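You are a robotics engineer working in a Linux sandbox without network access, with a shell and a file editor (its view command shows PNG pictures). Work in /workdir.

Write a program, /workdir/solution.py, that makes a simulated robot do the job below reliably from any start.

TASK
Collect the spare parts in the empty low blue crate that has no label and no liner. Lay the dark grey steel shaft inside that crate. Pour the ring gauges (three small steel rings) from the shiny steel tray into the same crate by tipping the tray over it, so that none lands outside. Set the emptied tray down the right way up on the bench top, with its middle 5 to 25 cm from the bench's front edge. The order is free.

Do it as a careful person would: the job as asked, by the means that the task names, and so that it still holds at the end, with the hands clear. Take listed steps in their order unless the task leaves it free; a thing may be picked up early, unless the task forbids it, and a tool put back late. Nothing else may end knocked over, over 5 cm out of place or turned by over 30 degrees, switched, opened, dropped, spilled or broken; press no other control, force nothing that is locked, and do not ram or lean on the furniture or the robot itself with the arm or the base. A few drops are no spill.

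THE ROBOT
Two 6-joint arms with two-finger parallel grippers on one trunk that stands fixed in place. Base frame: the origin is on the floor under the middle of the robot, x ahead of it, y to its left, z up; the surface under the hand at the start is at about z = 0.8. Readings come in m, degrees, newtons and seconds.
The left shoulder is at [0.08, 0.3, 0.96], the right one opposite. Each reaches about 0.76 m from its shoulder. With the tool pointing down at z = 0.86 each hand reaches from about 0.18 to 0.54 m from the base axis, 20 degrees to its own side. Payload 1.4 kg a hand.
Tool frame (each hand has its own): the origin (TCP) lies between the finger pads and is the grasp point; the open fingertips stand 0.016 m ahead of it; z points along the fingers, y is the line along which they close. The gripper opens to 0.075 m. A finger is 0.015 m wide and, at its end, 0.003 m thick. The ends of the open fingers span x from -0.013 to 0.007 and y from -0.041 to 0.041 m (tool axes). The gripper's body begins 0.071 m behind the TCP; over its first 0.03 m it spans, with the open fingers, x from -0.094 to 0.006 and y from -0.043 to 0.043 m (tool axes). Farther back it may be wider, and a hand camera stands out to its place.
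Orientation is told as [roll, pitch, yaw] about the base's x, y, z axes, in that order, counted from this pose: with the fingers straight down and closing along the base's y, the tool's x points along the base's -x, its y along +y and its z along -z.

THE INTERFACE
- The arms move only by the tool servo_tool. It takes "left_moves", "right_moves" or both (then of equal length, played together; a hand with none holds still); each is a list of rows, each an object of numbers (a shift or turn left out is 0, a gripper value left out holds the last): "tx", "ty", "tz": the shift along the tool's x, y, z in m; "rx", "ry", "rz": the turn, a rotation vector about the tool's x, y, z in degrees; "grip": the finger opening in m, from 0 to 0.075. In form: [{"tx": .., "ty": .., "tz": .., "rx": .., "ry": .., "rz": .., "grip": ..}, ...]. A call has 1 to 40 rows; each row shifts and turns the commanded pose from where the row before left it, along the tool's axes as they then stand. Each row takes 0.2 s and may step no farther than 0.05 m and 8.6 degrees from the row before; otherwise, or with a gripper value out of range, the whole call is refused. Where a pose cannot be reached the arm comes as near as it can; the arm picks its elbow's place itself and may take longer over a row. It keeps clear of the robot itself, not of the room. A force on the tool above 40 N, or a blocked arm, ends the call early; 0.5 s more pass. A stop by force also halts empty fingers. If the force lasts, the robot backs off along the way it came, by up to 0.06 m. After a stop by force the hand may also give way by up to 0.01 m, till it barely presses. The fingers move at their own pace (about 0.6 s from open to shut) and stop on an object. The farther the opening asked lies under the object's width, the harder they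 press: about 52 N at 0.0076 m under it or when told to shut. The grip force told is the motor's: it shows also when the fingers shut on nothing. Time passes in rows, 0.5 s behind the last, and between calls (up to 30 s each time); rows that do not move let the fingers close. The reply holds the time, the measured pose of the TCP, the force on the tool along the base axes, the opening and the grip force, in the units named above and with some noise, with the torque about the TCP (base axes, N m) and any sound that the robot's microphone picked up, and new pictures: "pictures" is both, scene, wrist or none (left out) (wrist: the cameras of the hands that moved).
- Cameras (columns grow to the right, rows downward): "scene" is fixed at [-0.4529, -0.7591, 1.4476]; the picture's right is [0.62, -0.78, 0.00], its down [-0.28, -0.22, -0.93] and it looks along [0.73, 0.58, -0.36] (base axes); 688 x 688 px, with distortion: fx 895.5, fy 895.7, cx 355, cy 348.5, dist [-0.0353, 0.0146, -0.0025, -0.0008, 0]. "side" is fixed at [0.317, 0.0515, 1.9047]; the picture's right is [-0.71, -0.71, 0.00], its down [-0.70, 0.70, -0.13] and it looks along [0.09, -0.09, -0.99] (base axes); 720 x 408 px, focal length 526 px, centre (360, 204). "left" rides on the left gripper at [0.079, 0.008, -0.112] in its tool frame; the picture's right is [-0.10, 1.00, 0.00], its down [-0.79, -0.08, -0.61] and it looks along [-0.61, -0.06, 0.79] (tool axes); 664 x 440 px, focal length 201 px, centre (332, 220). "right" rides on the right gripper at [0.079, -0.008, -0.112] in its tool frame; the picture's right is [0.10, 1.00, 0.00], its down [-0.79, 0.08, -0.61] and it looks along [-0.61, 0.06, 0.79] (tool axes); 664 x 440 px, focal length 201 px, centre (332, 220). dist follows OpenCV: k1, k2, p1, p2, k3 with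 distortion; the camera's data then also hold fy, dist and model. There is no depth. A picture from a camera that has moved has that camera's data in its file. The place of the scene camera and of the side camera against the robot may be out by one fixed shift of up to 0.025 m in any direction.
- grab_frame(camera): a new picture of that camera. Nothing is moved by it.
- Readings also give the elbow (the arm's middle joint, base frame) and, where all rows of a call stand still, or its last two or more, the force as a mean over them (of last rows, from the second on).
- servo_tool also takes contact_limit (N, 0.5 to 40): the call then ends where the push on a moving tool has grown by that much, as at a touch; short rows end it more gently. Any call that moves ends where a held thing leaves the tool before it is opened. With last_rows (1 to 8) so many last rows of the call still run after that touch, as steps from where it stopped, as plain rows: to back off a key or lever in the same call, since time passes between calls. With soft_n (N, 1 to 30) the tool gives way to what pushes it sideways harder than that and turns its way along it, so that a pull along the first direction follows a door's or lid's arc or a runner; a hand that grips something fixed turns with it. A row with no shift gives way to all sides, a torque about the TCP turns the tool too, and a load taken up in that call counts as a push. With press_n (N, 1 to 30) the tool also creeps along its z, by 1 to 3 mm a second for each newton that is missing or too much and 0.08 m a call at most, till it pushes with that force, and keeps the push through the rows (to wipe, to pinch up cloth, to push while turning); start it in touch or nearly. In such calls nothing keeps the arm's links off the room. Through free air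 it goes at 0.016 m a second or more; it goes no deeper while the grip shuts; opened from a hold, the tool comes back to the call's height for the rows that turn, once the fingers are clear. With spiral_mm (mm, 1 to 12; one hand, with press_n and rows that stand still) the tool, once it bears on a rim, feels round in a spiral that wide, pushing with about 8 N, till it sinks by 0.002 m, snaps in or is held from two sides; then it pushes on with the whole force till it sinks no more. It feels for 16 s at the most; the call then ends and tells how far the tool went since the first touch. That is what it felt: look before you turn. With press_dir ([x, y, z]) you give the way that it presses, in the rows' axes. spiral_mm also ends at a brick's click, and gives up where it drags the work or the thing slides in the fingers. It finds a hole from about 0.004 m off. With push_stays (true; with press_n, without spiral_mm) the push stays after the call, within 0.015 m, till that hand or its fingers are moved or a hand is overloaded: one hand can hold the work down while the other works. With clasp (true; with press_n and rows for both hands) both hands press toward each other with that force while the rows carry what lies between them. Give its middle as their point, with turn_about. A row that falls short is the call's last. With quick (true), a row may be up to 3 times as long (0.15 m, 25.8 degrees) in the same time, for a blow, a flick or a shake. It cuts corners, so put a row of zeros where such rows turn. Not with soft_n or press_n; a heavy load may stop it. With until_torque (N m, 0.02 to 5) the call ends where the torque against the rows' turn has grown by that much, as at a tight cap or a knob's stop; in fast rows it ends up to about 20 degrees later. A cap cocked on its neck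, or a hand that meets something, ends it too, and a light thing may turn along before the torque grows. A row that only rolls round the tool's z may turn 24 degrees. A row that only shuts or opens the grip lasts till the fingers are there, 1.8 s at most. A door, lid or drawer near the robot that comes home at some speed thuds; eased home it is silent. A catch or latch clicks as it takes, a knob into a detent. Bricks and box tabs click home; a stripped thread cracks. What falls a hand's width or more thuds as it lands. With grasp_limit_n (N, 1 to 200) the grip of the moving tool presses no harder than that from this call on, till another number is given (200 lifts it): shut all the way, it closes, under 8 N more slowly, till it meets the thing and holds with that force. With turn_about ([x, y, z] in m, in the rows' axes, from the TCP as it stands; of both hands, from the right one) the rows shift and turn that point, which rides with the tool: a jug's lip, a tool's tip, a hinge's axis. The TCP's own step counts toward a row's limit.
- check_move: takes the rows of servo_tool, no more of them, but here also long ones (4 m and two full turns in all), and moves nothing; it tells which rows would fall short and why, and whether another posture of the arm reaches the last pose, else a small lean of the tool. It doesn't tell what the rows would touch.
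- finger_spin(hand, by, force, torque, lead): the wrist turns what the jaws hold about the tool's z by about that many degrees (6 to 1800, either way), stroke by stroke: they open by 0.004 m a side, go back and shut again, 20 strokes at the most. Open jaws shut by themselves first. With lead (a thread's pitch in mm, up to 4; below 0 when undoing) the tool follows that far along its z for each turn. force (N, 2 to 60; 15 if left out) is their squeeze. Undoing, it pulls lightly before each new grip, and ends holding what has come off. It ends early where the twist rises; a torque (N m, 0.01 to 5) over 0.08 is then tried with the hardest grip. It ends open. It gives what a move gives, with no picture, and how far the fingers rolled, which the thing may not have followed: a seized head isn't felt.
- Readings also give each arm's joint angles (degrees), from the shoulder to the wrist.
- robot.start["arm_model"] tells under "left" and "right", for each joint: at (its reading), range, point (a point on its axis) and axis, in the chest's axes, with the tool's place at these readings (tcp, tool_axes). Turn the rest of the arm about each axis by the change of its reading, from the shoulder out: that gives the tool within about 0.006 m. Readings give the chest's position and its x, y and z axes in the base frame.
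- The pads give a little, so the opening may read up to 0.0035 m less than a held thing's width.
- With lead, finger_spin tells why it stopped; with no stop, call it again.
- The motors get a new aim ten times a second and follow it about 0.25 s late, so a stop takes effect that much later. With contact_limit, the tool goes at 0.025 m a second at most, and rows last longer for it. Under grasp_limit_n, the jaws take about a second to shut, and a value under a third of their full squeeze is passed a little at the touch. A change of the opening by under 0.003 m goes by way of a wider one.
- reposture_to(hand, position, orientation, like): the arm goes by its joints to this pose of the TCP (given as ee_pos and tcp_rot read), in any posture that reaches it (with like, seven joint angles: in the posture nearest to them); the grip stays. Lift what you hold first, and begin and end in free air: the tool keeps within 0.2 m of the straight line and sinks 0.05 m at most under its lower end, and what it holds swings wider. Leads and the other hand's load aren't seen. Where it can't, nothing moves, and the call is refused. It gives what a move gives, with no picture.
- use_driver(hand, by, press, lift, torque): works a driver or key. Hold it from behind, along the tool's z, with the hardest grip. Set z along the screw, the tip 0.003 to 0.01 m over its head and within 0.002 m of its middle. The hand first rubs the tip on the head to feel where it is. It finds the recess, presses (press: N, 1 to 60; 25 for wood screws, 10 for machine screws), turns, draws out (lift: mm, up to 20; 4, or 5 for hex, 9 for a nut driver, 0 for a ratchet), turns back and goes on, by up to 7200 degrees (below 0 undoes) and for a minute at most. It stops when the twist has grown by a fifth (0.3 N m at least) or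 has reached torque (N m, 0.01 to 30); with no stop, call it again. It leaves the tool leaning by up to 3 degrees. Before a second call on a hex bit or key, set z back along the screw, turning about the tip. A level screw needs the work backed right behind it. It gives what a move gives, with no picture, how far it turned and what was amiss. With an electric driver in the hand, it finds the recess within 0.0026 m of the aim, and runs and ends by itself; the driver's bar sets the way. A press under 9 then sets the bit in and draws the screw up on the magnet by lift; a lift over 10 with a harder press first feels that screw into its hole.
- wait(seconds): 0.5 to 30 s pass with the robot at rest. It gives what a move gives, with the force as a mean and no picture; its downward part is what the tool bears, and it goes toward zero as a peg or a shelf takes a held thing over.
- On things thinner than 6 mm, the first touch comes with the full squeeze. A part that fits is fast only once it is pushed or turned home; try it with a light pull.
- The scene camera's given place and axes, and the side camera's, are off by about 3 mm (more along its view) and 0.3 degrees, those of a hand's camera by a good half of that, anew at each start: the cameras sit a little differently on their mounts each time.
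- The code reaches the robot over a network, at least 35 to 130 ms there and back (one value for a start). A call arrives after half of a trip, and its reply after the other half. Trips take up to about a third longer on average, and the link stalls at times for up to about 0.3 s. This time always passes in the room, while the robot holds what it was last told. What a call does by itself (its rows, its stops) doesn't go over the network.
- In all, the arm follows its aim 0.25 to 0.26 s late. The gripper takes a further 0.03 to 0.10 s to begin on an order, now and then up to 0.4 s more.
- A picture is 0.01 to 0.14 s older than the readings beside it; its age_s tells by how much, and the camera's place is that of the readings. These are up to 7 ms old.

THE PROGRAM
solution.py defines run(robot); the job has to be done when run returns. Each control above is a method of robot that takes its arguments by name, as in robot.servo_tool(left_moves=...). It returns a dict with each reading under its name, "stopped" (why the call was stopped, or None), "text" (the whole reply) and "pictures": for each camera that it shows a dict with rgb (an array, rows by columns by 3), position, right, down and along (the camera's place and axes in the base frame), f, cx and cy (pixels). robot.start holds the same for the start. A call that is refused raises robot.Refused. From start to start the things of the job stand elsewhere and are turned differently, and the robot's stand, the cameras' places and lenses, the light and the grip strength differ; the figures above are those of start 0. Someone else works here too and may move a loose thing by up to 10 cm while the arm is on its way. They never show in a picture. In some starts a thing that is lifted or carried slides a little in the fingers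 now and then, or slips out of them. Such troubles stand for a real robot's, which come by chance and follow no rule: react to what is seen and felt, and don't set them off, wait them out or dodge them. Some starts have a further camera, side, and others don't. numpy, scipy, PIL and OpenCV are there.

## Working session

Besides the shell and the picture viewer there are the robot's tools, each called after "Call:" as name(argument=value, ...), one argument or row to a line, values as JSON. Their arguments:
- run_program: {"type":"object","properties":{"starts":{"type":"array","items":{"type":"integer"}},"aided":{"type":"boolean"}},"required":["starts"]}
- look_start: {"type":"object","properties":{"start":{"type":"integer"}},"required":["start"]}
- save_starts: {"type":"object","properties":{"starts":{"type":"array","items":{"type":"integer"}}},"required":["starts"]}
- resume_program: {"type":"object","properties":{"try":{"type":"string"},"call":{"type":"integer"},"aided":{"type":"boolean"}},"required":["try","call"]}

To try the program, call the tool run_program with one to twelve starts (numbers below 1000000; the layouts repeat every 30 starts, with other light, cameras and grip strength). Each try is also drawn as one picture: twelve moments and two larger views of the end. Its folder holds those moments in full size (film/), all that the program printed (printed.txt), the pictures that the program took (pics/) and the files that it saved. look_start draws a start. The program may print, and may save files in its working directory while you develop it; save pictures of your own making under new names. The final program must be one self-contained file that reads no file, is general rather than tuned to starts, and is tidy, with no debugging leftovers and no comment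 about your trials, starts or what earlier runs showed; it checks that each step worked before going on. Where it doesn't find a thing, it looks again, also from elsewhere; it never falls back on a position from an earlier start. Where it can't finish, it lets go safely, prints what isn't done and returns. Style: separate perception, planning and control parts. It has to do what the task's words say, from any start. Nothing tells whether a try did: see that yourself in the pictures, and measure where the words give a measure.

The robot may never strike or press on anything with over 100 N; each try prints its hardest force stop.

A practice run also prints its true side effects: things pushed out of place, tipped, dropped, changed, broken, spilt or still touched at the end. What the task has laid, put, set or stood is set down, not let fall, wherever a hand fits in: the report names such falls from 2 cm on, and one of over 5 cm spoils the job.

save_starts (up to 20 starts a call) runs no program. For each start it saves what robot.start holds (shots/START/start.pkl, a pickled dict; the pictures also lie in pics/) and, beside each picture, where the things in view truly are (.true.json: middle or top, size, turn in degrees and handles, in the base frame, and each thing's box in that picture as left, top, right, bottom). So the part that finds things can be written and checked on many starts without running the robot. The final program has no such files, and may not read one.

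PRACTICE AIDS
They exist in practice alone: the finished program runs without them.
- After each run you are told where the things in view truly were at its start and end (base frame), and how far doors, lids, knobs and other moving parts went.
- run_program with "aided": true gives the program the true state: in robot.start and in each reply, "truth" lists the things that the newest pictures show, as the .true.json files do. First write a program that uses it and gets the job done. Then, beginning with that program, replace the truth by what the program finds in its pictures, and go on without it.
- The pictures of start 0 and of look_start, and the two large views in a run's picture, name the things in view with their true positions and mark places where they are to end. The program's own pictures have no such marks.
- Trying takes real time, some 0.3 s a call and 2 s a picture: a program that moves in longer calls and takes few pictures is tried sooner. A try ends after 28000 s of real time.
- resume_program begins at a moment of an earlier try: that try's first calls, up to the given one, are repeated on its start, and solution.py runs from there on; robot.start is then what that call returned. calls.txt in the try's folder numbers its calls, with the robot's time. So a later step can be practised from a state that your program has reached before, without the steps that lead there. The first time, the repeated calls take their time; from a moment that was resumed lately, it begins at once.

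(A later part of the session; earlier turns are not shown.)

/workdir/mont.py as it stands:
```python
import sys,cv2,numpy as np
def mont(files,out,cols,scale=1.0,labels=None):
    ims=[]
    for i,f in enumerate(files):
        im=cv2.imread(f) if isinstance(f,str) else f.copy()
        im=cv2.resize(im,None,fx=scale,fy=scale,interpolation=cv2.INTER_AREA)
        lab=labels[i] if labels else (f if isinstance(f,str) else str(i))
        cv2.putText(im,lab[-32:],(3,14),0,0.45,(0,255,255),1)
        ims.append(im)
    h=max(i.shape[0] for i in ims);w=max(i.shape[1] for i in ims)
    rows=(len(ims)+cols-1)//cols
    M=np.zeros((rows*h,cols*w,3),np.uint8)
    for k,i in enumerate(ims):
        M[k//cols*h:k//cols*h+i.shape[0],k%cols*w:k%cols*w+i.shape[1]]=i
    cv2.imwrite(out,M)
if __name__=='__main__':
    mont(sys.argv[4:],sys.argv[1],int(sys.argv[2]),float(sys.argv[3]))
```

View /workdir/v/side.png

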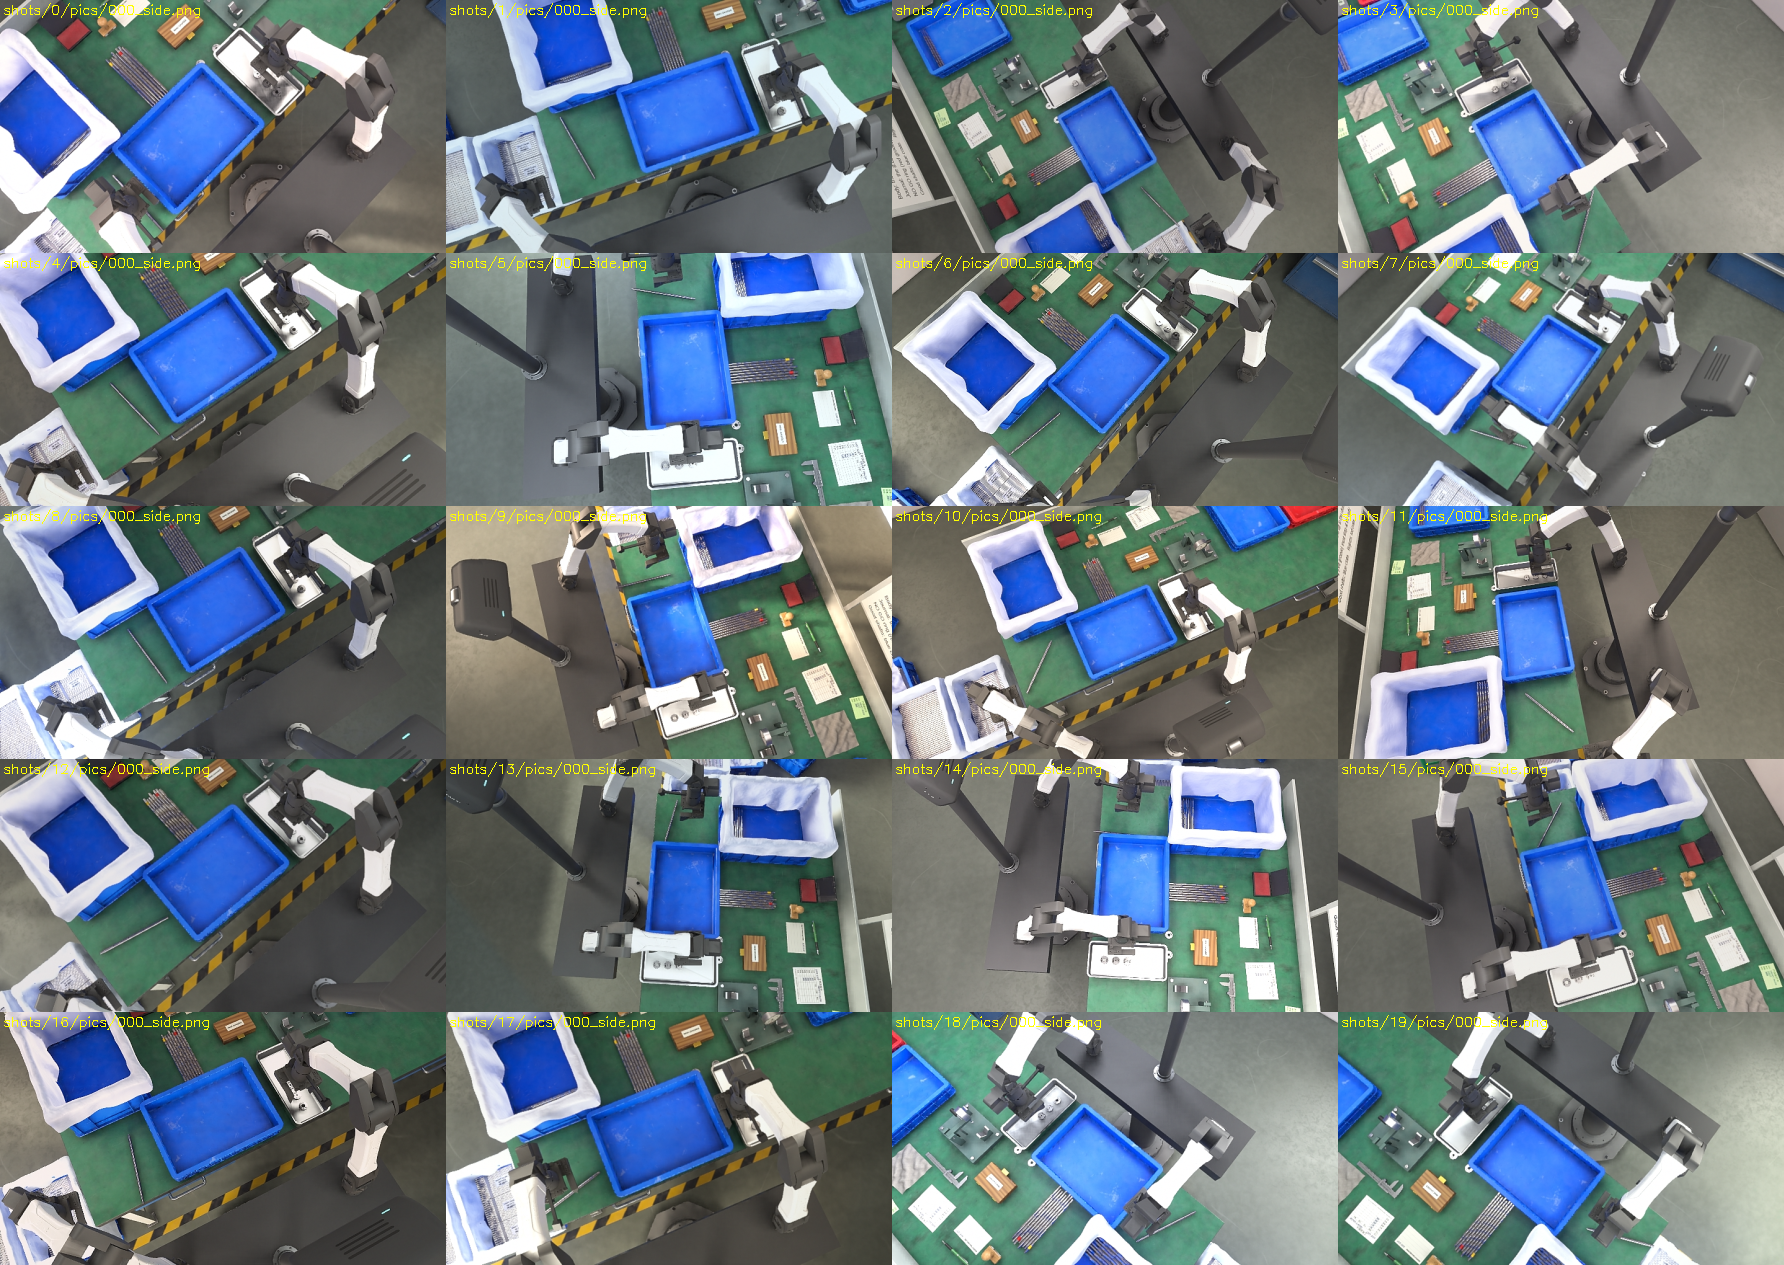

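View /workdir/v/scene.png

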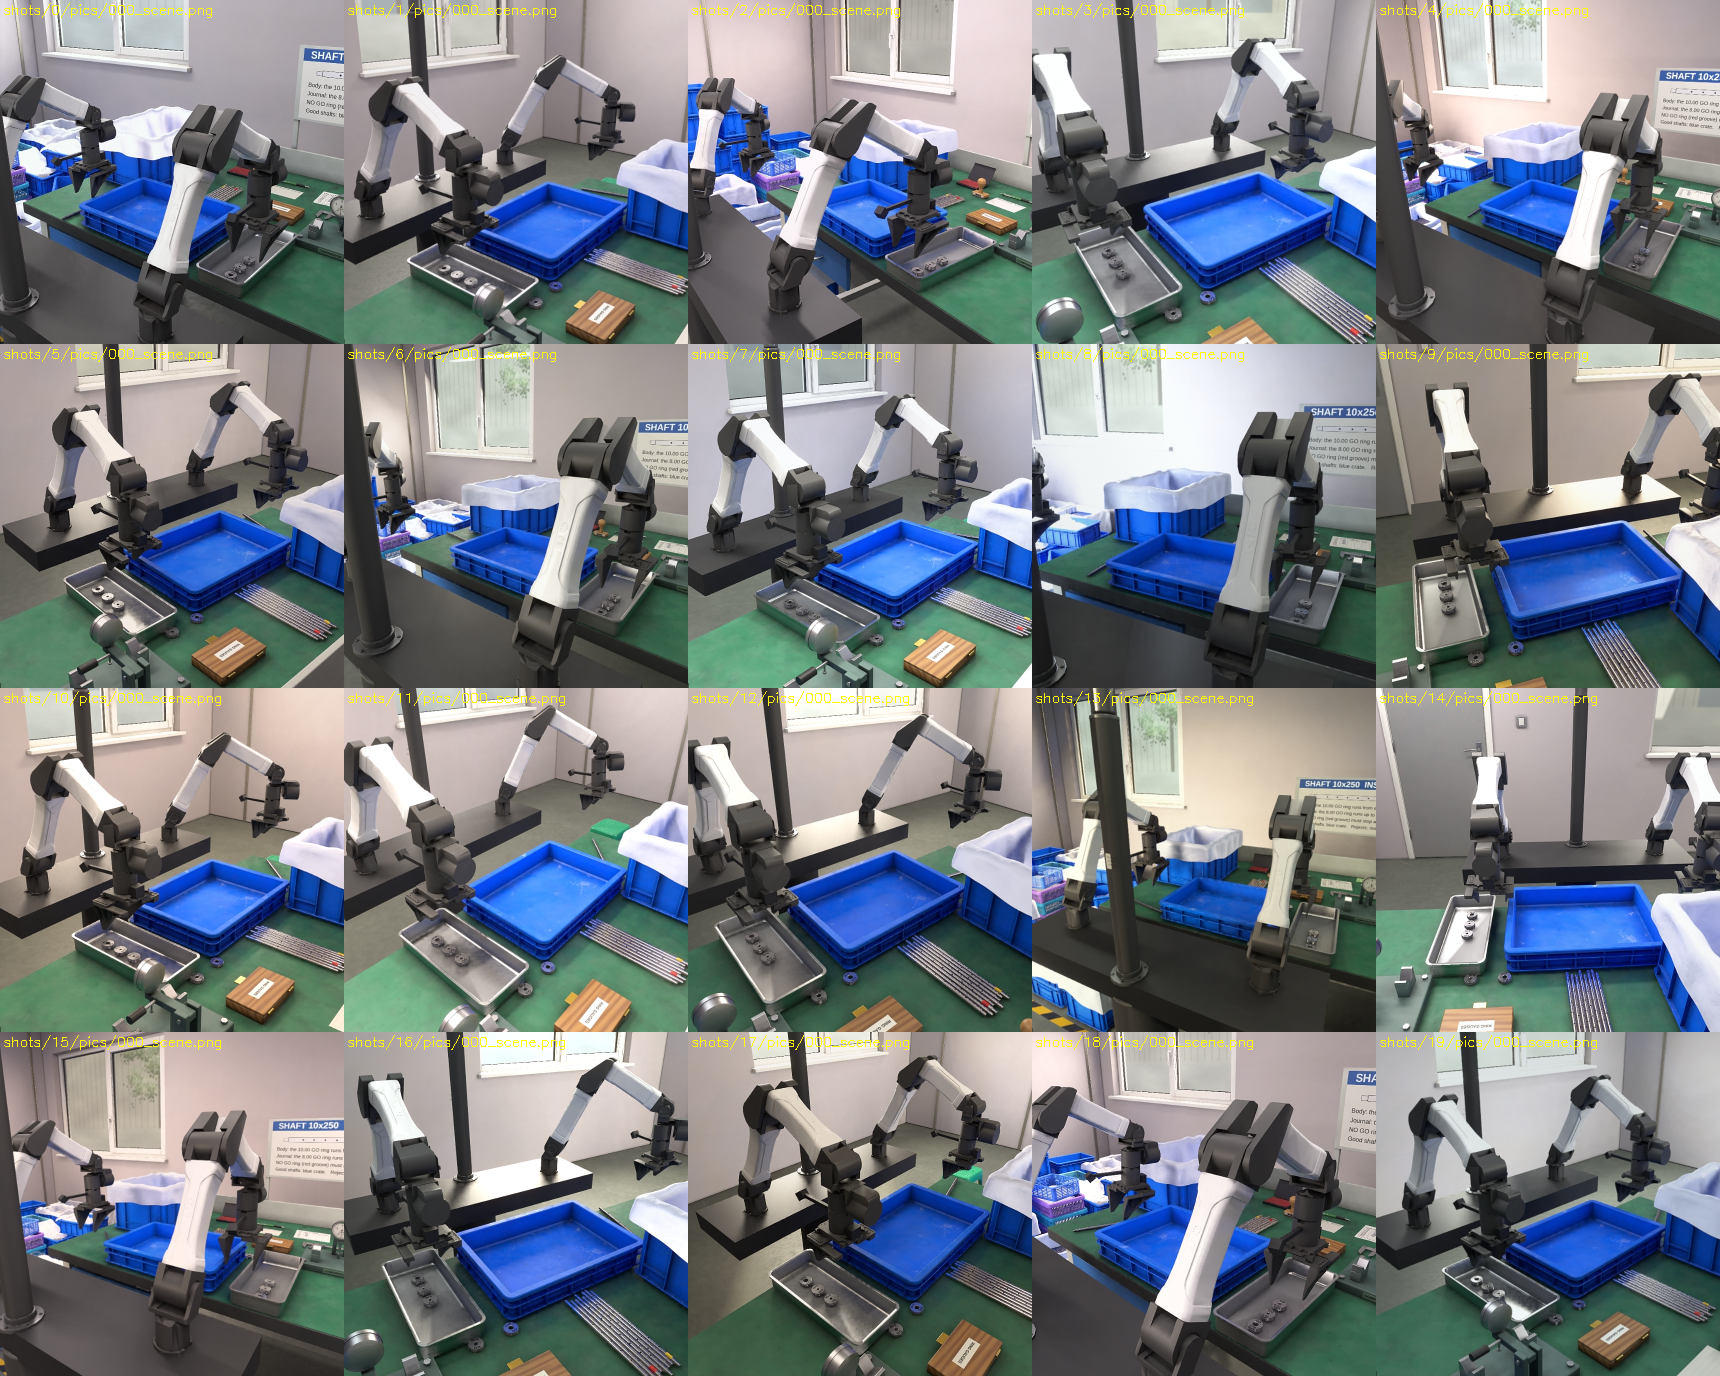

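```bash
cd /workdir; python3 mont.py v/left.png 4 0.66 $(for i in $(seq 0 19); do echo shots/$i/pics/000_left.png; done); python3 mont.py v/right.png 4 0.66 $(for i in $(seq 0 19); do echo shots/$i/pics/000_right.png; done); python3 - <<'E'
import pickle,numpy as np
np.set_printoptions(precision=3,suppress=True)
for s in range(20):
    d=pickle.load(open(f'shots/{s}/start.pkl','rb'))
    print(s,*[(c,p['rgb'].shape[:2],p['f'],'dist' in p) for c,p in d['pictures'].items()], d['pictures']['side']['position'],d['pictures']['scene']['position'],d['left_tcp_rot'])
E
```

```text
0 ('scene', (688, 688), 895.5, True) ('right', (440, 664), 200.6, False) ('left', (440, 664), 200.6, False) ('side', (408, 720), 526.4, False) [0.317 0.051 1.905] [-0.453 -0.759  1.448] [-0.2, -0.1, -0.2]
1 ('scene', (688, 688), 895.5, True) ('right', (440, 664), 200.6, False) ('left', (440, 664), 200.6, False) ('side', (408, 720), 560.5, False) [0.289 0.108 1.996] [ 1.117 -0.975  1.412] [0.6, -0.2, 0.2]
2 ('scene', (688, 688), 822.9, True) ('right', (440, 664), 200.6, False) ('left', (440, 664), 200.6, False) ('side', (408, 720), 408.8, False) [0.519 0.091 2.014] [-0.26  -0.988  1.383] [0.9, 0.0, 0.2]
3 ('scene', (688, 688), 709.7, True) ('right', (440, 664), 200.6, False) ('left', (440, 664), 200.6, False) ('side', (408, 720), 454.6, False) [0.518 0.347 1.921] [ 1.103 -0.467  1.324] [0.6, -0.1, 0.0]
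4 ('scene', (688, 688), 610.0, True) ('right', (440, 664), 200.6, False) ('left', (440, 664), 200.6, False) ('side', (408, 720), 560.5, False) [0.154 0.147 1.965] [-0.306 -0.497  1.309] [0.9, 0.0, 0.3]
5 ('scene', (688, 688), 895.5, True) ('right', (440, 664), 200.6, False) ('left', (440, 664), 200.6, False) ('side', (408, 720), 508.0, False) [ 0.385 -0.335  1.905] [ 1.25  -0.877  1.47 ] [0.4, -0.1, 0.0]
6 ('scene', (688, 688), 600.7, True) ('right', (440, 664), 200.6, False) ('left', (440, 664), 200.6, False) ('side', (408, 720), 468.0, False) [0.231 0.27  1.969] [-0.268 -0.518  1.239] [0.7, -0.1, 0.3]
7 ('scene', (688, 688), 895.5, True) ('right', (440, 664), 200.6, False) ('left', (440, 664), 200.6, False) ('side', (408, 720), 546.9, False) [0.136 0.374 2.208] [ 1.163 -0.938  1.408] [-0.4, -0.2, -0.5]
8 ('scene', (688, 688), 723.4, True) ('right', (440, 664), 200.6, False) ('left', (440, 664), 200.6, False) ('side', (408, 720), 521.2, False) [0.228 0.133 1.981] [-0.338 -0.473  1.261] [0.7, -0.1, 0.1]
9 ('scene', (688, 688), 769.9, True) ('right', (440, 664), 200.6, False) ('left', (440, 664), 200.6, False) ('side', (408, 720), 560.5, False) [ 0.294 -0.379  2.247] [ 1.128 -0.373  1.382] [0.1, -0.2, 0.1]
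10 ('scene', (688, 688), 895.5, True) ('right', (440, 664), 200.6, False) ('left', (440, 664), 200.6, False) ('side', (408, 720), 560.5, False) [0.058 0.229 2.295] [ 1.137 -0.958  1.422] [0.6, -0.3, 0.1]
11 ('scene', (688, 688), 665.4, True) ('right', (440, 664), 200.6, False) ('left', (440, 664), 200.6, False) ('side', (408, 720), 432.6, False) [0.492 0.469 1.931] [ 0.994 -0.654  1.393] [0.5, -0.3, 0.3]
12 ('scene', (688, 688), 705.8, True) ('right', (440, 664), 200.6, False) ('left', (440, 664), 200.6, False) ('side', (408, 720), 560.5, False) [0.164 0.214 1.961] [ 1.084 -0.537  1.38 ] [0.8, -0.1, 0.2]
13 ('scene', (688, 688), 560.8, True) ('right', (440, 664), 200.6, False) ('left', (440, 664), 200.6, False) ('side', (408, 720), 419.4, False) [ 0.367 -0.324  1.931] [-0.472 -0.405  1.303] [0.4, -0.1, -0.3]
14 ('scene', (688, 688), 659.7, True) ('right', (440, 664), 200.6, False) ('left', (440, 664), 200.6, False) ('side', (408, 720), 560.5, False) [ 0.426 -0.477  2.217] [ 1.22  -0.168  1.386] [0.6, -0.2, -0.5]
15 ('scene', (688, 688), 584.6, True) ('right', (440, 664), 200.6, False) ('left', (440, 664), 200.6, False) ('side', (408, 720), 456.1, False) [ 0.35  -0.344  1.899] [-0.326 -0.528  1.212] [-0.4, -0.2, -0.1]
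16 ('scene', (688, 688), 732.3, True) ('right', (440, 664), 200.6, False) ('left', (440, 664), 200.6, False) ('side', (408, 720), 552.8, False) [0.09  0.144 1.952] [ 1.129 -0.487  1.367] [0.7, 0.0, 0.2]
17 ('scene', (688, 688), 656.1, True) ('right', (440, 664), 200.6, False) ('left', (440, 664), 200.6, False) ('side', (408, 720), 560.5, False) [0.257 0.009 1.98 ] [ 0.903 -0.727  1.387] [0.3, -0.2, -0.3]
18 ('scene', (688, 688), 731.8, True) ('right', (440, 664), 200.6, False) ('left', (440, 664), 200.6, False) ('side', (408, 720), 459.5, False) [0.557 0.272 1.9  ] [-0.192 -0.603  1.306] [0.7, -0.6, 0.1]
19 ('scene', (688, 688), 895.5, True) ('right', (440, 664), 200.6, False) ('left', (440, 664), 200.6, False) ('side', (408, 720), 502.3, False) [0.531 0.169 1.978] [ 1.231 -0.871  1.45 ] [0.3, -0.1, -0.6]
```

View /workdir/v/left.png

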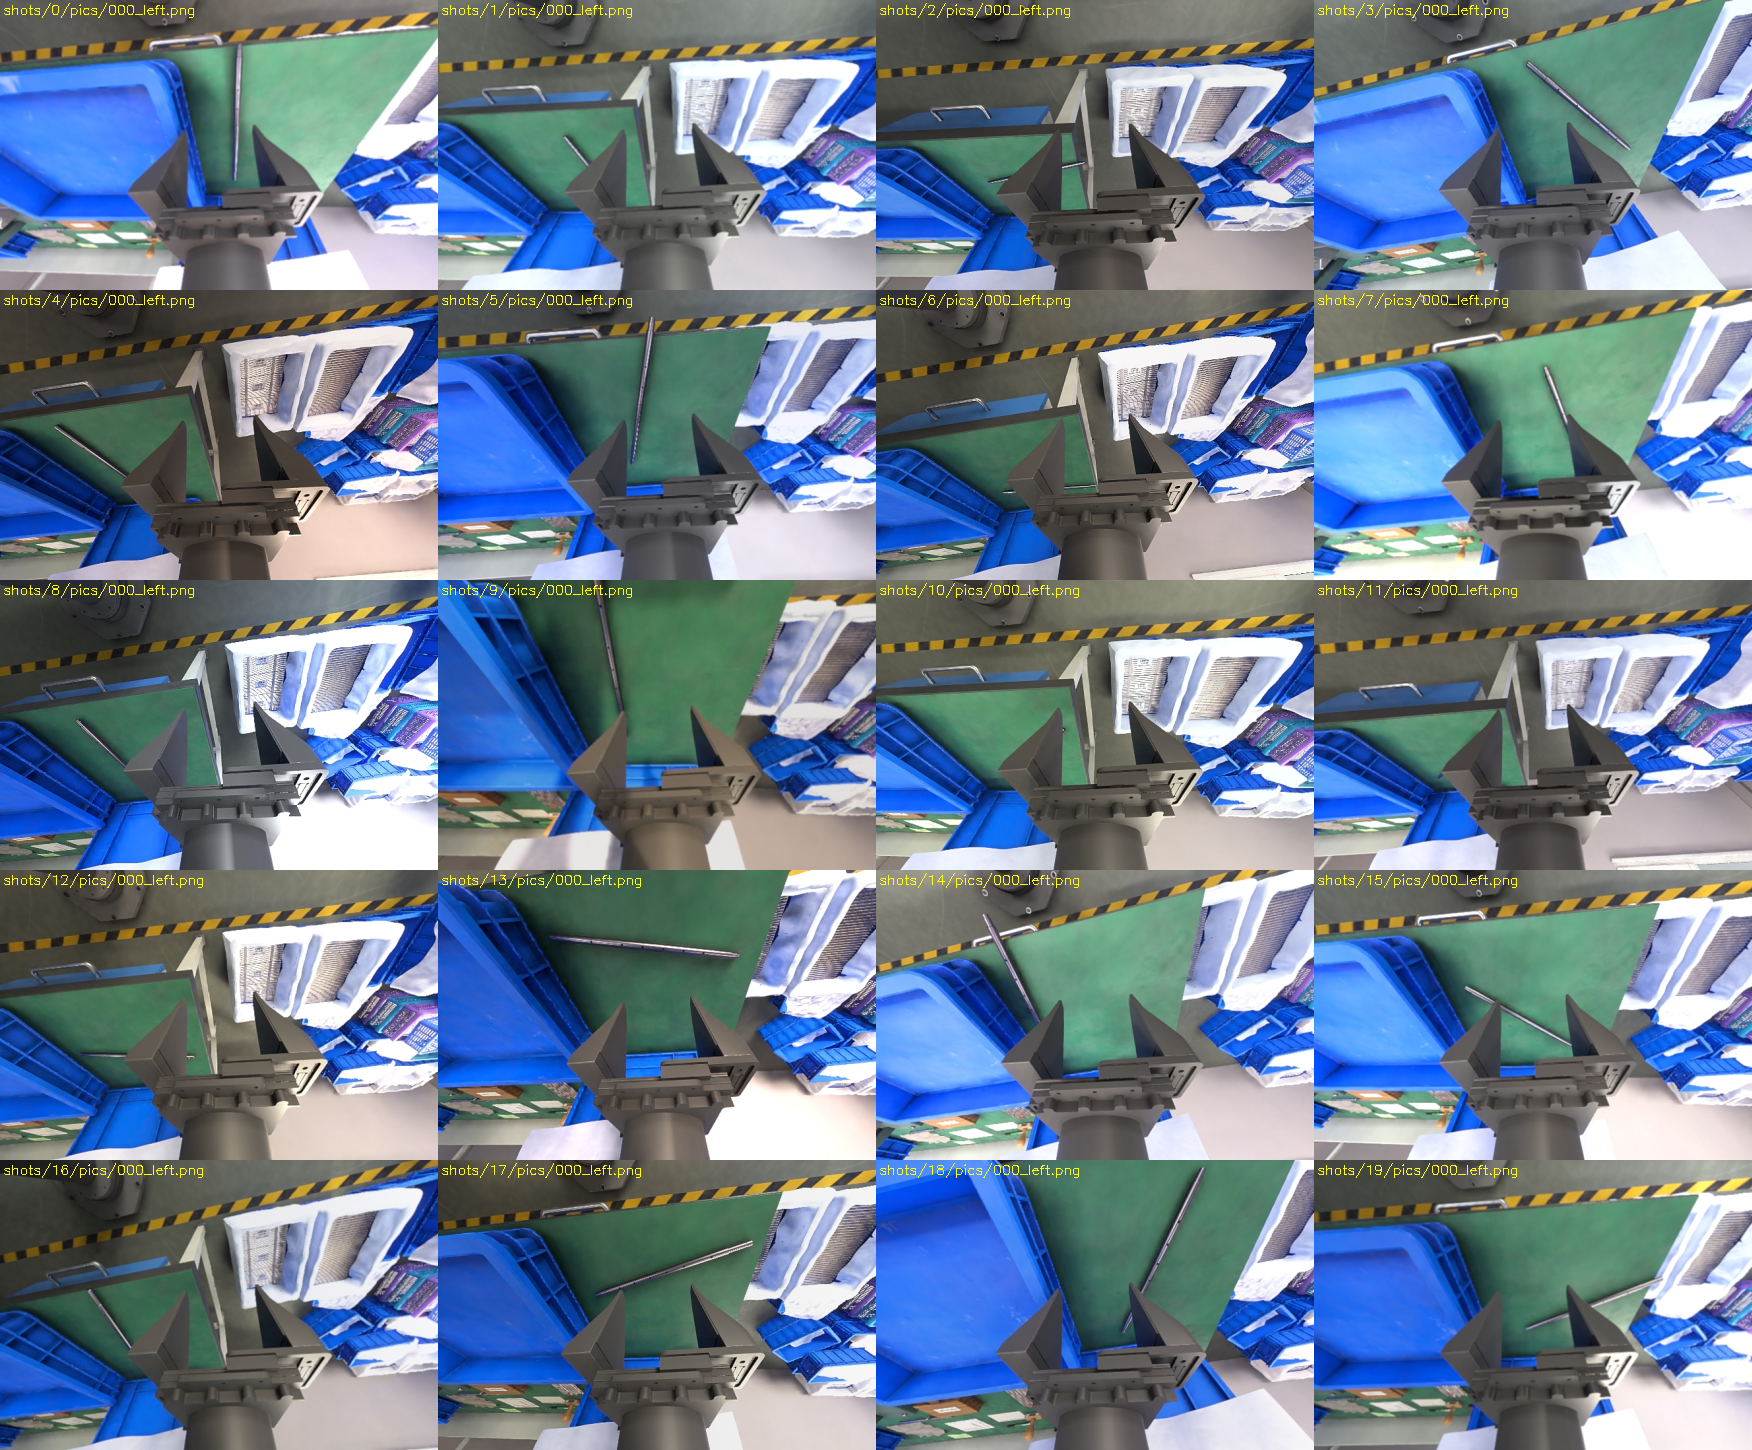

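View /workdir/v/right.png

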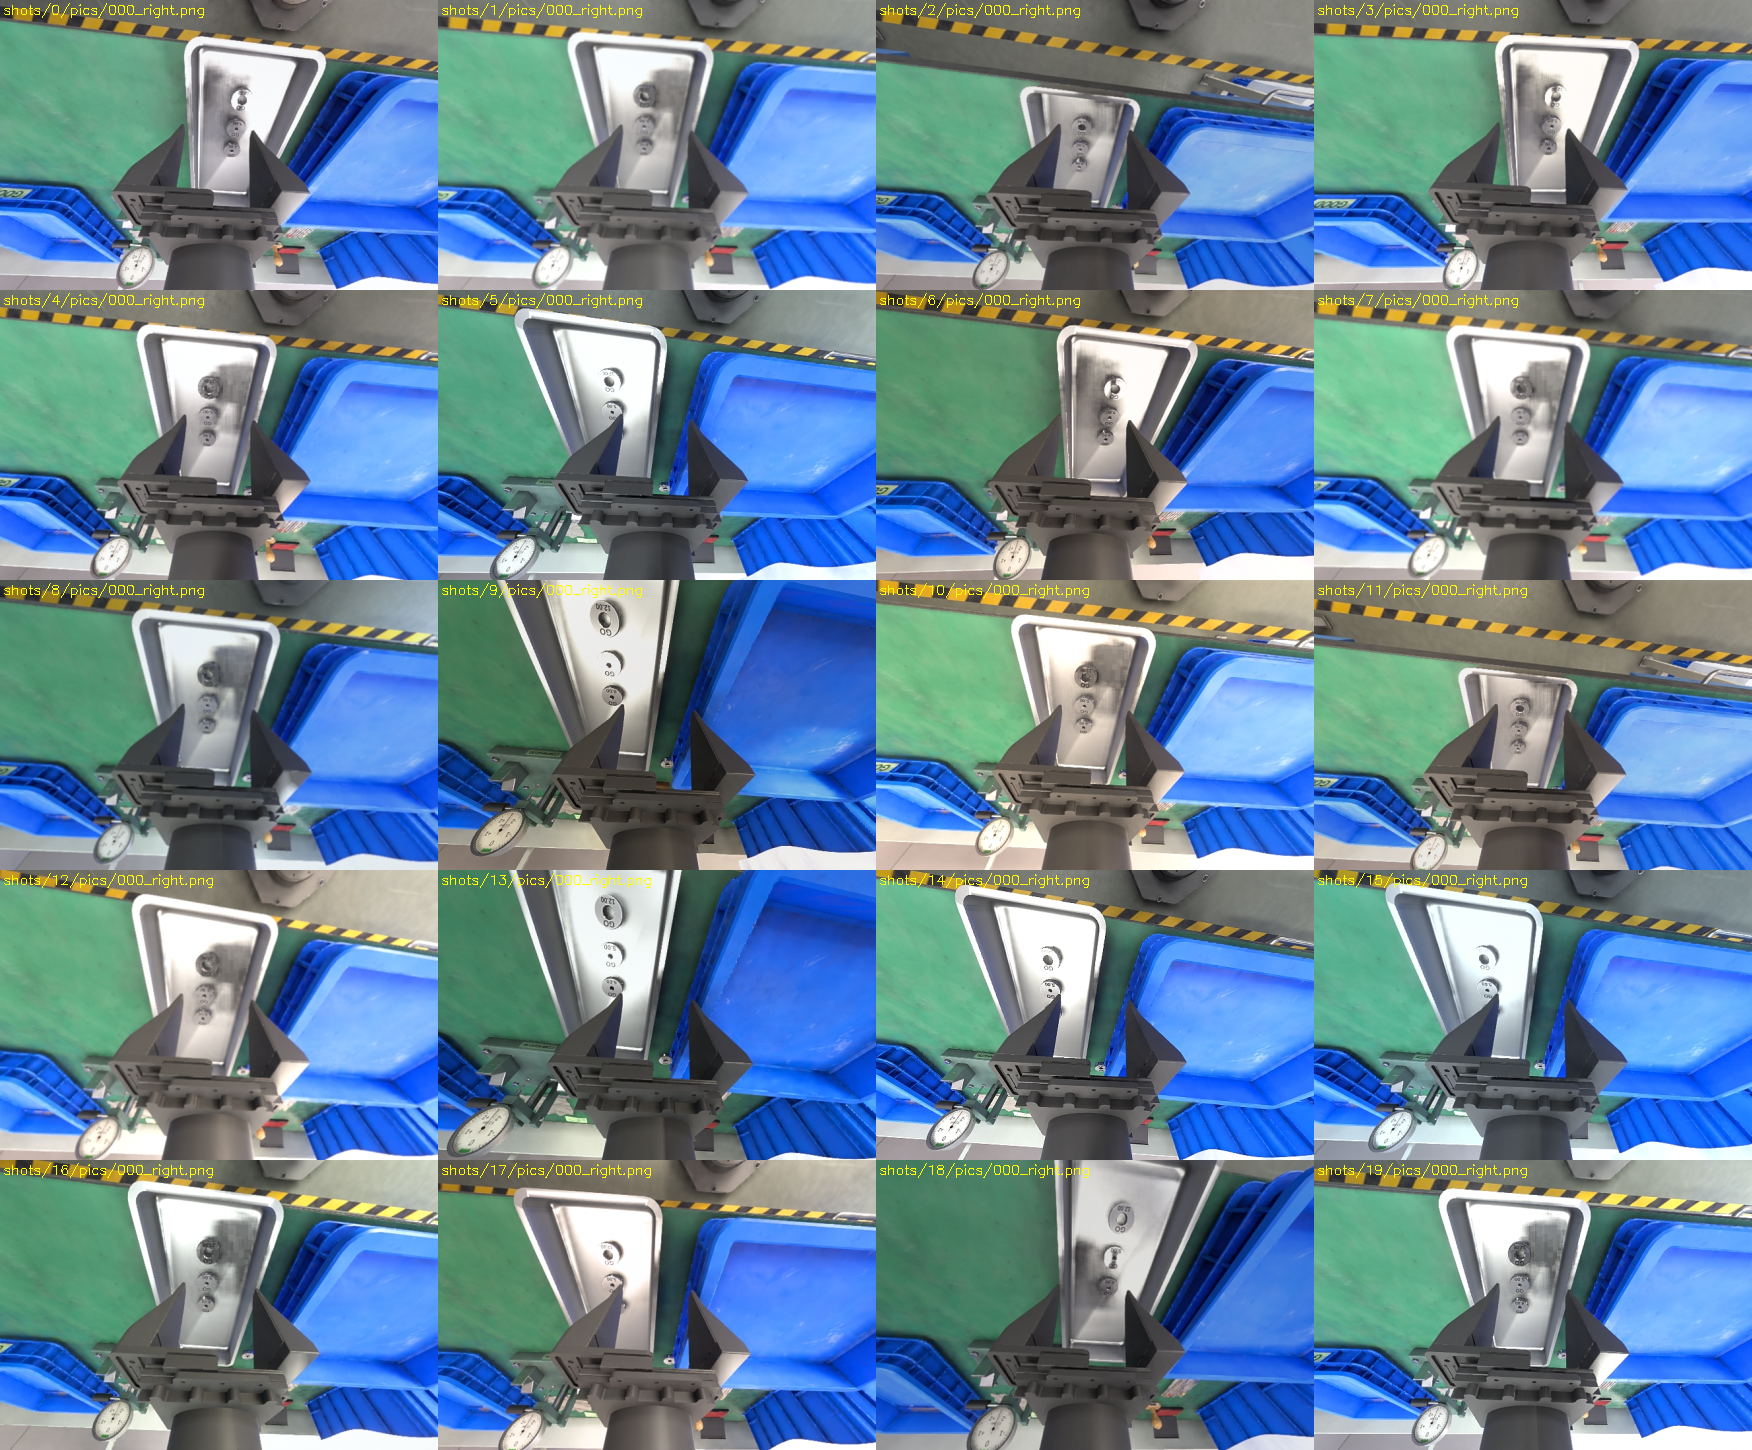

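```bash
cd /workdir; python3 - <<'E'
import cv2
a=cv2.imread('shots/3/pics/000_scene.png')[400:688,60:400]
b=cv2.imread('shots/0/pics/000_scene.png')[400:688,330:670]
c=cv2.imread('shots/14/pics/000_scene.png')[330:618,20:360]
d=cv2.imread('shots/1/pics/000_scene.png')[380:668,100:440]
import numpy as np
M=np.vstack([np.hstack([a,b]),np.hstack([c,d])])
cv2.imwrite('v/a.png',cv2.resize(M,None,fx=2.4,fy=2.4,interpolation=cv2.INTER_CUBIC))
E
```

```text
(no output)
```

View /workdir/v/a.png

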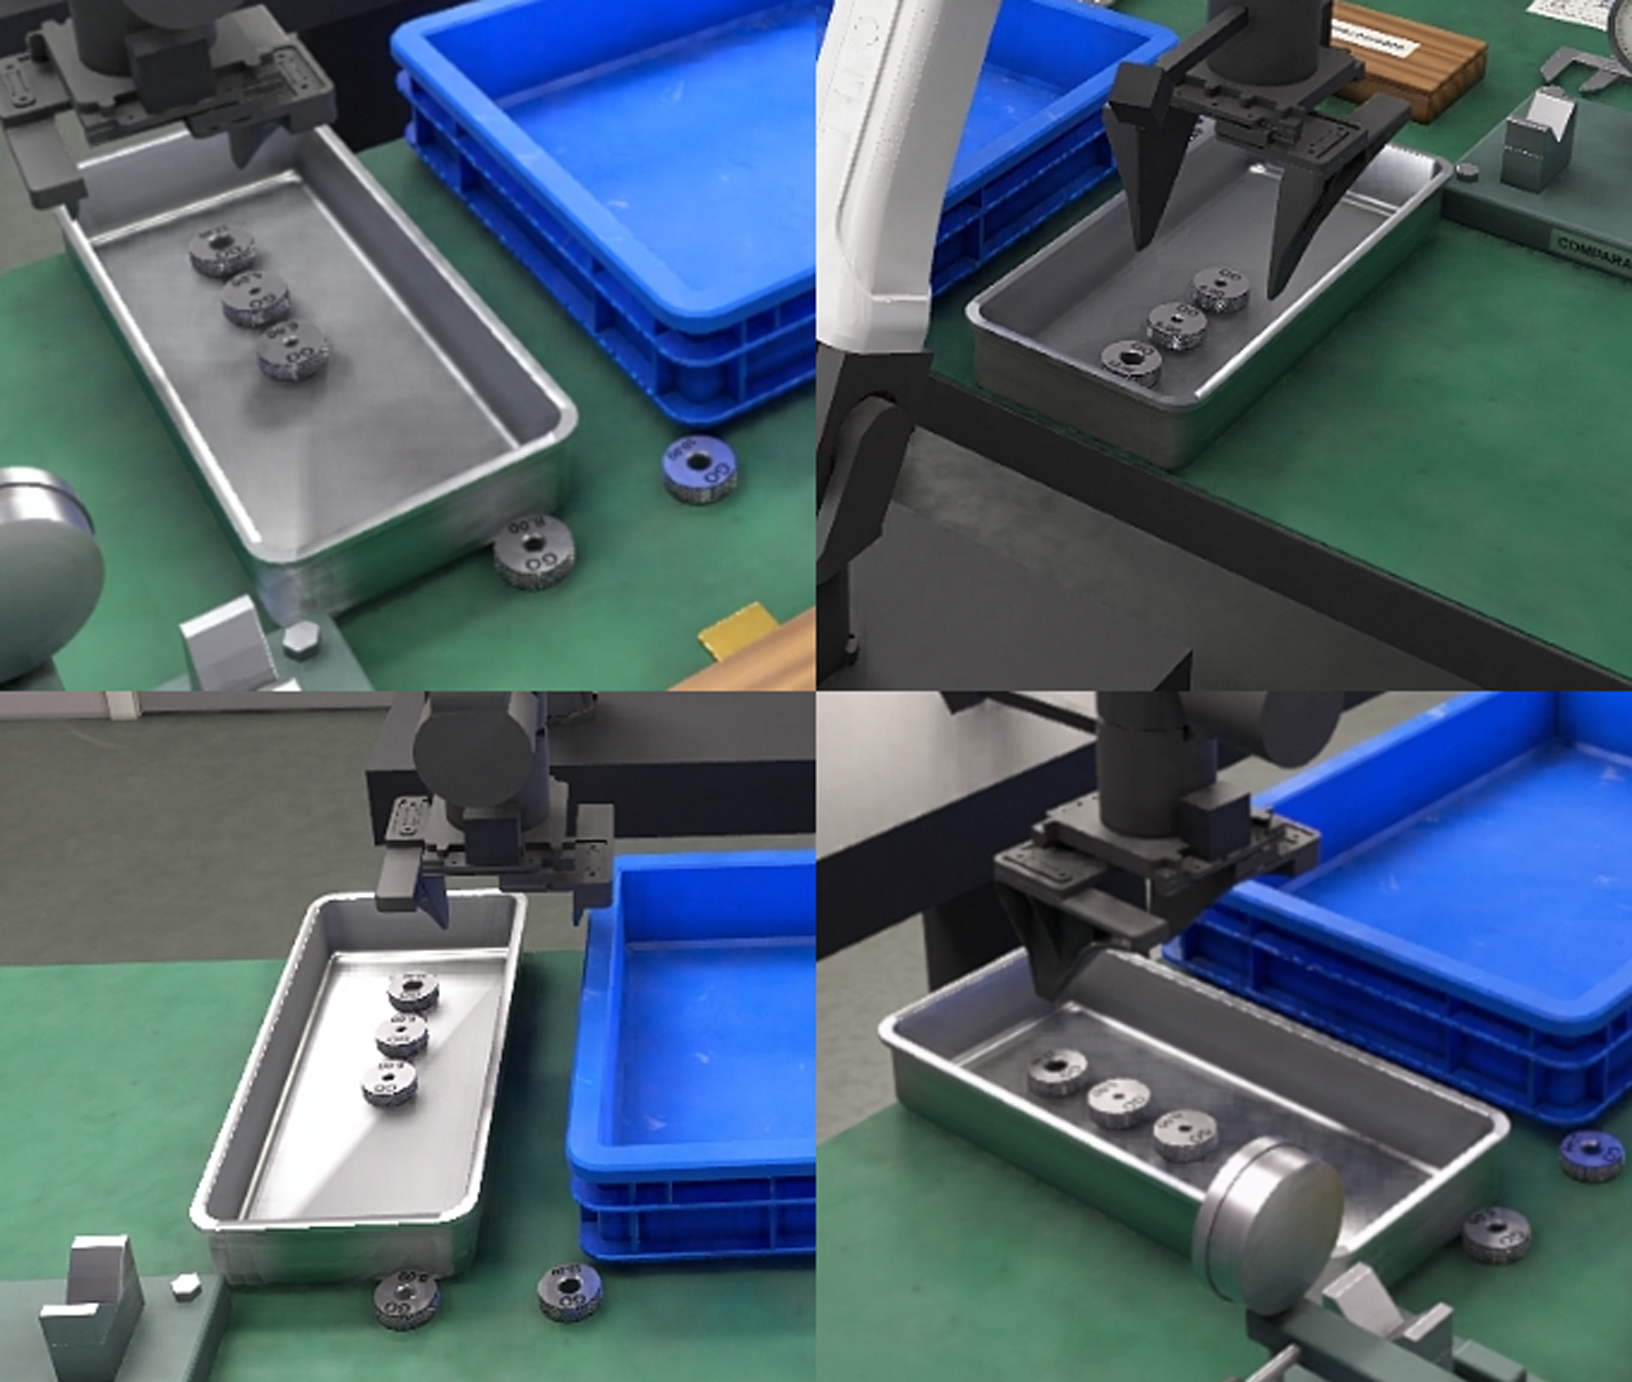

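```bash
mkdir -p /workdir/dev; cd /workdir/dev; cat > kin.py <<'E'
import numpy as np, pickle
from scipy.spatial.transform import Rotation as Rot
DOWN=np.diag([-1.,1.,-1.])
def rot(axis,deg):
    a=np.asarray(axis,float); return Rot.from_rotvec(a/np.linalg.norm(a)*np.radians(deg)).as_matrix()
X,Y,Z=np.eye(3)
def rpy(r,p,y): return Rot.from_euler('xyz',[r,p,y],degrees=True).as_matrix()@DOWN
def to_rpy(R): return Rot.from_matrix(R@DOWN).as_euler('xyz',degrees=True)
class Arm:
    def __init__(s,m,chest):
        k=[i for i,a in enumerate(m['axis']) if np.linalg.norm(a)>.5]; s.k=k
        s.at=np.radians(np.array(m['at'])[k]); s.lim=np.radians(np.array(m['range'])[k])
        s.pt=np.array(m['point'])[k]+chest; s.ax=np.array(m['axis'])[k]; s.ax/=np.linalg.norm(s.ax,axis=1)[:,None]
        s.tcp=np.array(m['tcp'])+chest; s.R=Rot.from_matrix(np.array(m['tool_axes']).T).as_matrix()
        s.K=[np.array([[0,-a[2],a[1]],[a[2],0,-a[0]],[-a[1],a[0],0]]) for a in s.ax]; s.KK=[K@K for K in s.K]
    def fk(s,q):
        R=np.eye(3);t=np.zeros(3);P=[];A=[]
        for i in range(6):
            P.append(R@s.pt[i]+t);A.append(R@s.ax[i])
            d=q[i]-s.at[i]
            Ri=np.eye(3)+np.sin(d)*s.K[i]+(1-np.cos(d))*s.KK[i]
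            t=t+R@(s.pt[i]-Ri@s.pt[i]);R=R@Ri
        return R@s.tcp+t,R@s.R,np.array(P),np.array(A)
    def ik(s,p,R,q0,n=40):
        q=q0.copy()
        for it in range(n):
            pc,Rc,P,A=s.fk(q)
            e=np.r_[p-pc,0.2*Rot.from_matrix(R@Rc.T).as_rotvec()]
            if np.linalg.norm(e)<2e-4: break
            J=np.vstack([np.cross(A,pc-P).T,0.2*A.T])
            dq=np.linalg.solve(J.T@J+1e-4*np.eye(6),J.T@e)
            dq*=min(1,0.4/np.abs(dq).max())
            q=np.clip(q+dq,s.lim[:,0],s.lim[:,1])
        return q,np.linalg.norm(e)
    def margin(s,q): return np.degrees(np.minimum(q-s.lim[:,0],s.lim[:,1]-q)).min()
def load(n=0):
    d=pickle.load(open(f'/workdir/shots/{n}/start.pkl','rb'))
    return {h:Arm(d['arm_model'][h],np.array(d['chest position'])) for h in('left','right')}
E
cat > t_pour.py <<'E'
from kin import *
np.set_printoptions(precision=2,suppress=True,linewidth=150)
A=load()['right']
# gripper hull points in tool frame
G=np.array([[x,y,z] for x in(-0.094,0.006) for y in(-.05,.05) for z in(-0.071,-0.10)]+[[0.079+dx,dy,-0.112+dz] for dx in(-.02,.02) for dy in(-.02,.02) for dz in(-.02,.02)]+[[-0.044+dx,dy,z] for dx in(-.035,.035) for dy in(-.035,.035) for z in(-.13,-.2,-.27)])
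def trial(cx,cy,side,gp,mode,az,tilt,lipxy,lipz):
    # tray frame: origin centre of the foot; side=+1 left wall
    g=np.array([0,side*0.06,0.025]); Rg=rot(Y,-gp)@DOWN
    if mode=='long': d=np.array([0,-side,0.]); lip=d*0.065+Z*.045
    elif mode=='near': d=-X; lip=d*.15+Z*.045
    elif mode=='far': d=X; lip=d*.15+Z*.045
    yaw=az-np.degrees(np.arctan2(d[1],d[0]))
    yaw=(yaw+180)%360-180
    q=A.at.copy();worst=99;low=9
    tp=np.array([cx-.005,cy-.32,0.8])
    q,e=A.ik(tp+g,Rg,q); 
    if e>1e-3: return None
    worst=A.margin(q)
    dd=rot(Z,az)@X; ax=np.cross(Z,dd)
    for u in np.linspace(0,1,6):
        Rt=rot(Z,yaw*u); c=tp*(1-u)+u*(np.r_[lipxy,lipz+0.04]-rot(Z,yaw)@lip)
        c[2]=0.89
        q,e=A.ik(c+Rt@g,Rt@Rg,q)
        if e>1e-3: return None
        worst=min(worst,A.margin(q))
    for t in np.linspace(0,tilt,8):
        Rt=rot(ax,t)@rot(Z,yaw); c=np.r_[lipxy,lipz+0.04*max(0,np.cos(np.radians(t)))]-Rt@lip
        p=c+Rt@g
        q,e=A.ik(p,Rt@Rg,q)
        if e>1e-3: return None
        worst=min(worst,A.margin(q)); low=min(low,(G@(Rt@Rg).T+p)[:,2].min())
    return worst,low,np.degrees(q)
if __name__=='__main__':
  for cx,cy in((.475,0),(.425,-.05),(.525,0.05)):
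    print('crate',cx,cy)
    for mode in('long','near','far'):
      for side in(1,-1):
        res=[]
        for gp in(-15,0,15,30,45):
          for az in range(-180,180,20):
            for off in((0,0),(0,-.07),(0,.07)):
              r=trial(cx,cy,side,gp,mode,az,120,np.array([cx,cy])+off,0.895)
              if r: res.append((round(r[0],1),round(r[1],3),gp,az,off,r[2]))
        res.sort(key=lambda r:-r[0])
        print(mode,side,len(res))
        for r in res[:4]: print('    ',*r)
E
time python3 t_pour.py
```

```text
crate 0.475 0
long 1 0
long -1 0
near 1 0
near -1 0
far 1 0
far -1 0
crate 0.425 -0.05
long 1 0
long -1 0
near 1 0
near -1 0
far 1 0
far -1 0
crate 0.525 0.05
long 1 0
long -1 0
near 1 0
near -1 0
far 1 0
far -1 0
real	1m26.381s
user	1m26.170s
sys	0m0.232s
```

```bash
cd /workdir/dev; cat > t2.py <<'E'
from kin import *
np.set_printoptions(precision=1,suppress=True,linewidth=150)
A=load()['right']
print(A.fk(A.at)[:2])
for pitch in(-20,0,20,40,60,90,110,120):
  print('pitch',pitch)
  for z in(.8,.85,.9,.95,1.0,1.05,1.1):
    ok=[]
    for x in np.arange(.2,.9,.02):
        q,e=A.ik(np.array([x,-.3,z]),rot(Y,-pitch)@DOWN,A.at.copy(),80)
        if e<1e-3: ok.append(x)
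    print('  ',z,(round(min(ok),2),round(max(ok),2)) if ok else None,end='')
  print()
E
python3 t2.py
```

```text
(array([ 0.4, -0.3,  0.9]), array([[-1., -0.,  0.],
       [-0.,  1.,  0.],
       [-0.,  0., -1.]]))
pitch -20
   0.8 (np.float64(0.2), np.float64(0.44))   0.85 (np.float64(0.2), np.float64(0.42))   0.9 (np.float64(0.2), np.float64(0.38))   0.95 (np.float64(0.2), np.float64(0.32))   1.0 None   1.05 None   1.1 None
pitch 0
   0.8 (np.float64(0.2), np.float64(0.54))   0.85 (np.float64(0.2), np.float64(0.52))   0.9 (np.float64(0.2), np.float64(0.5))   0.95 (np.float64(0.2), np.float64(0.46))   1.0 (np.float64(0.2), np.float64(0.4))   1.05 None   1.1 None
pitch 20
   0.8 (np.float64(0.2), np.float64(0.62))   0.85 (np.float64(0.2), np.float64(0.62))   0.9 (np.float64(0.2), np.float64(0.6))   0.95 (np.float64(0.2), np.float64(0.58))   1.0 (np.float64(0.2), np.float64(0.54))   1.05 (np.float64(0.2), np.float64(0.5))   1.1 (np.float64(0.26), np.float64(0.42))
pitch 40
   0.8 (np.float64(0.28), np.float64(0.7))   0.85 (np.float64(0.2), np.float64(0.7))   0.9 (np.float64(0.2), np.float64(0.68))   0.95 (np.float64(0.2), np.float64(0.66))   1.0 (np.float64(0.2), np.float64(0.64))   1.05 (np.float64(0.2), np.float64(0.62))   1.1 (np.float64(0.2), np.float64(0.56))
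pitch 60
   0.8 (np.float64(0.36), np.float64(0.78))   0.85 (np.float64(0.34), np.float64(0.78))   0.9 (np.float64(0.24), np.float64(0.76))   0.95 (np.float64(0.22), np.float64(0.76))   1.0 (np.float64(0.2), np.float64(0.74))   1.05 (np.float64(0.2), np.float64(0.72))   1.1 (np.float64(0.2), np.float64(0.68))
pitch 90
   0.8 (np.float64(0.62), np.float64(0.82))   0.85 (np.float64(0.6), np.float64(0.82))   0.9 (np.float64(0.54), np.float64(0.82))   0.95 (np.float64(0.4), np.float64(0.82))   1.0 (np.float64(0.3), np.float64(0.82))   1.05 (np.float64(0.28), np.float64(0.82))   1.1 (np.float64(0.24), np.float64(0.8))
pitch 110
   0.8 (np.float64(0.74), np.float64(0.78))   0.85 (np.float64(0.74), np.float64(0.8))   0.9 (np.float64(0.72), np.float64(0.82))   0.95 (np.float64(0.7), np.float64(0.82))   1.0 (np.float64(0.64), np.float64(0.82))   1.05 (np.float64(0.54), np.float64(0.82))   1.1 (np.float64(0.3), np.float64(0.82))
pitch 120
   0.8 (np.float64(0.76), np.float64(0.76))   0.85 (np.float64(0.76), np.float64(0.78))   0.9 (np.float64(0.76), np.float64(0.8))   0.95 (np.float64(0.76), np.float64(0.8))   1.0 (np.float64(0.72), np.float64(0.82))   1.05 (np.float64(0.68), np.float64(0.82))   1.1 (np.float64(0.62), np.float64(0.82))
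```

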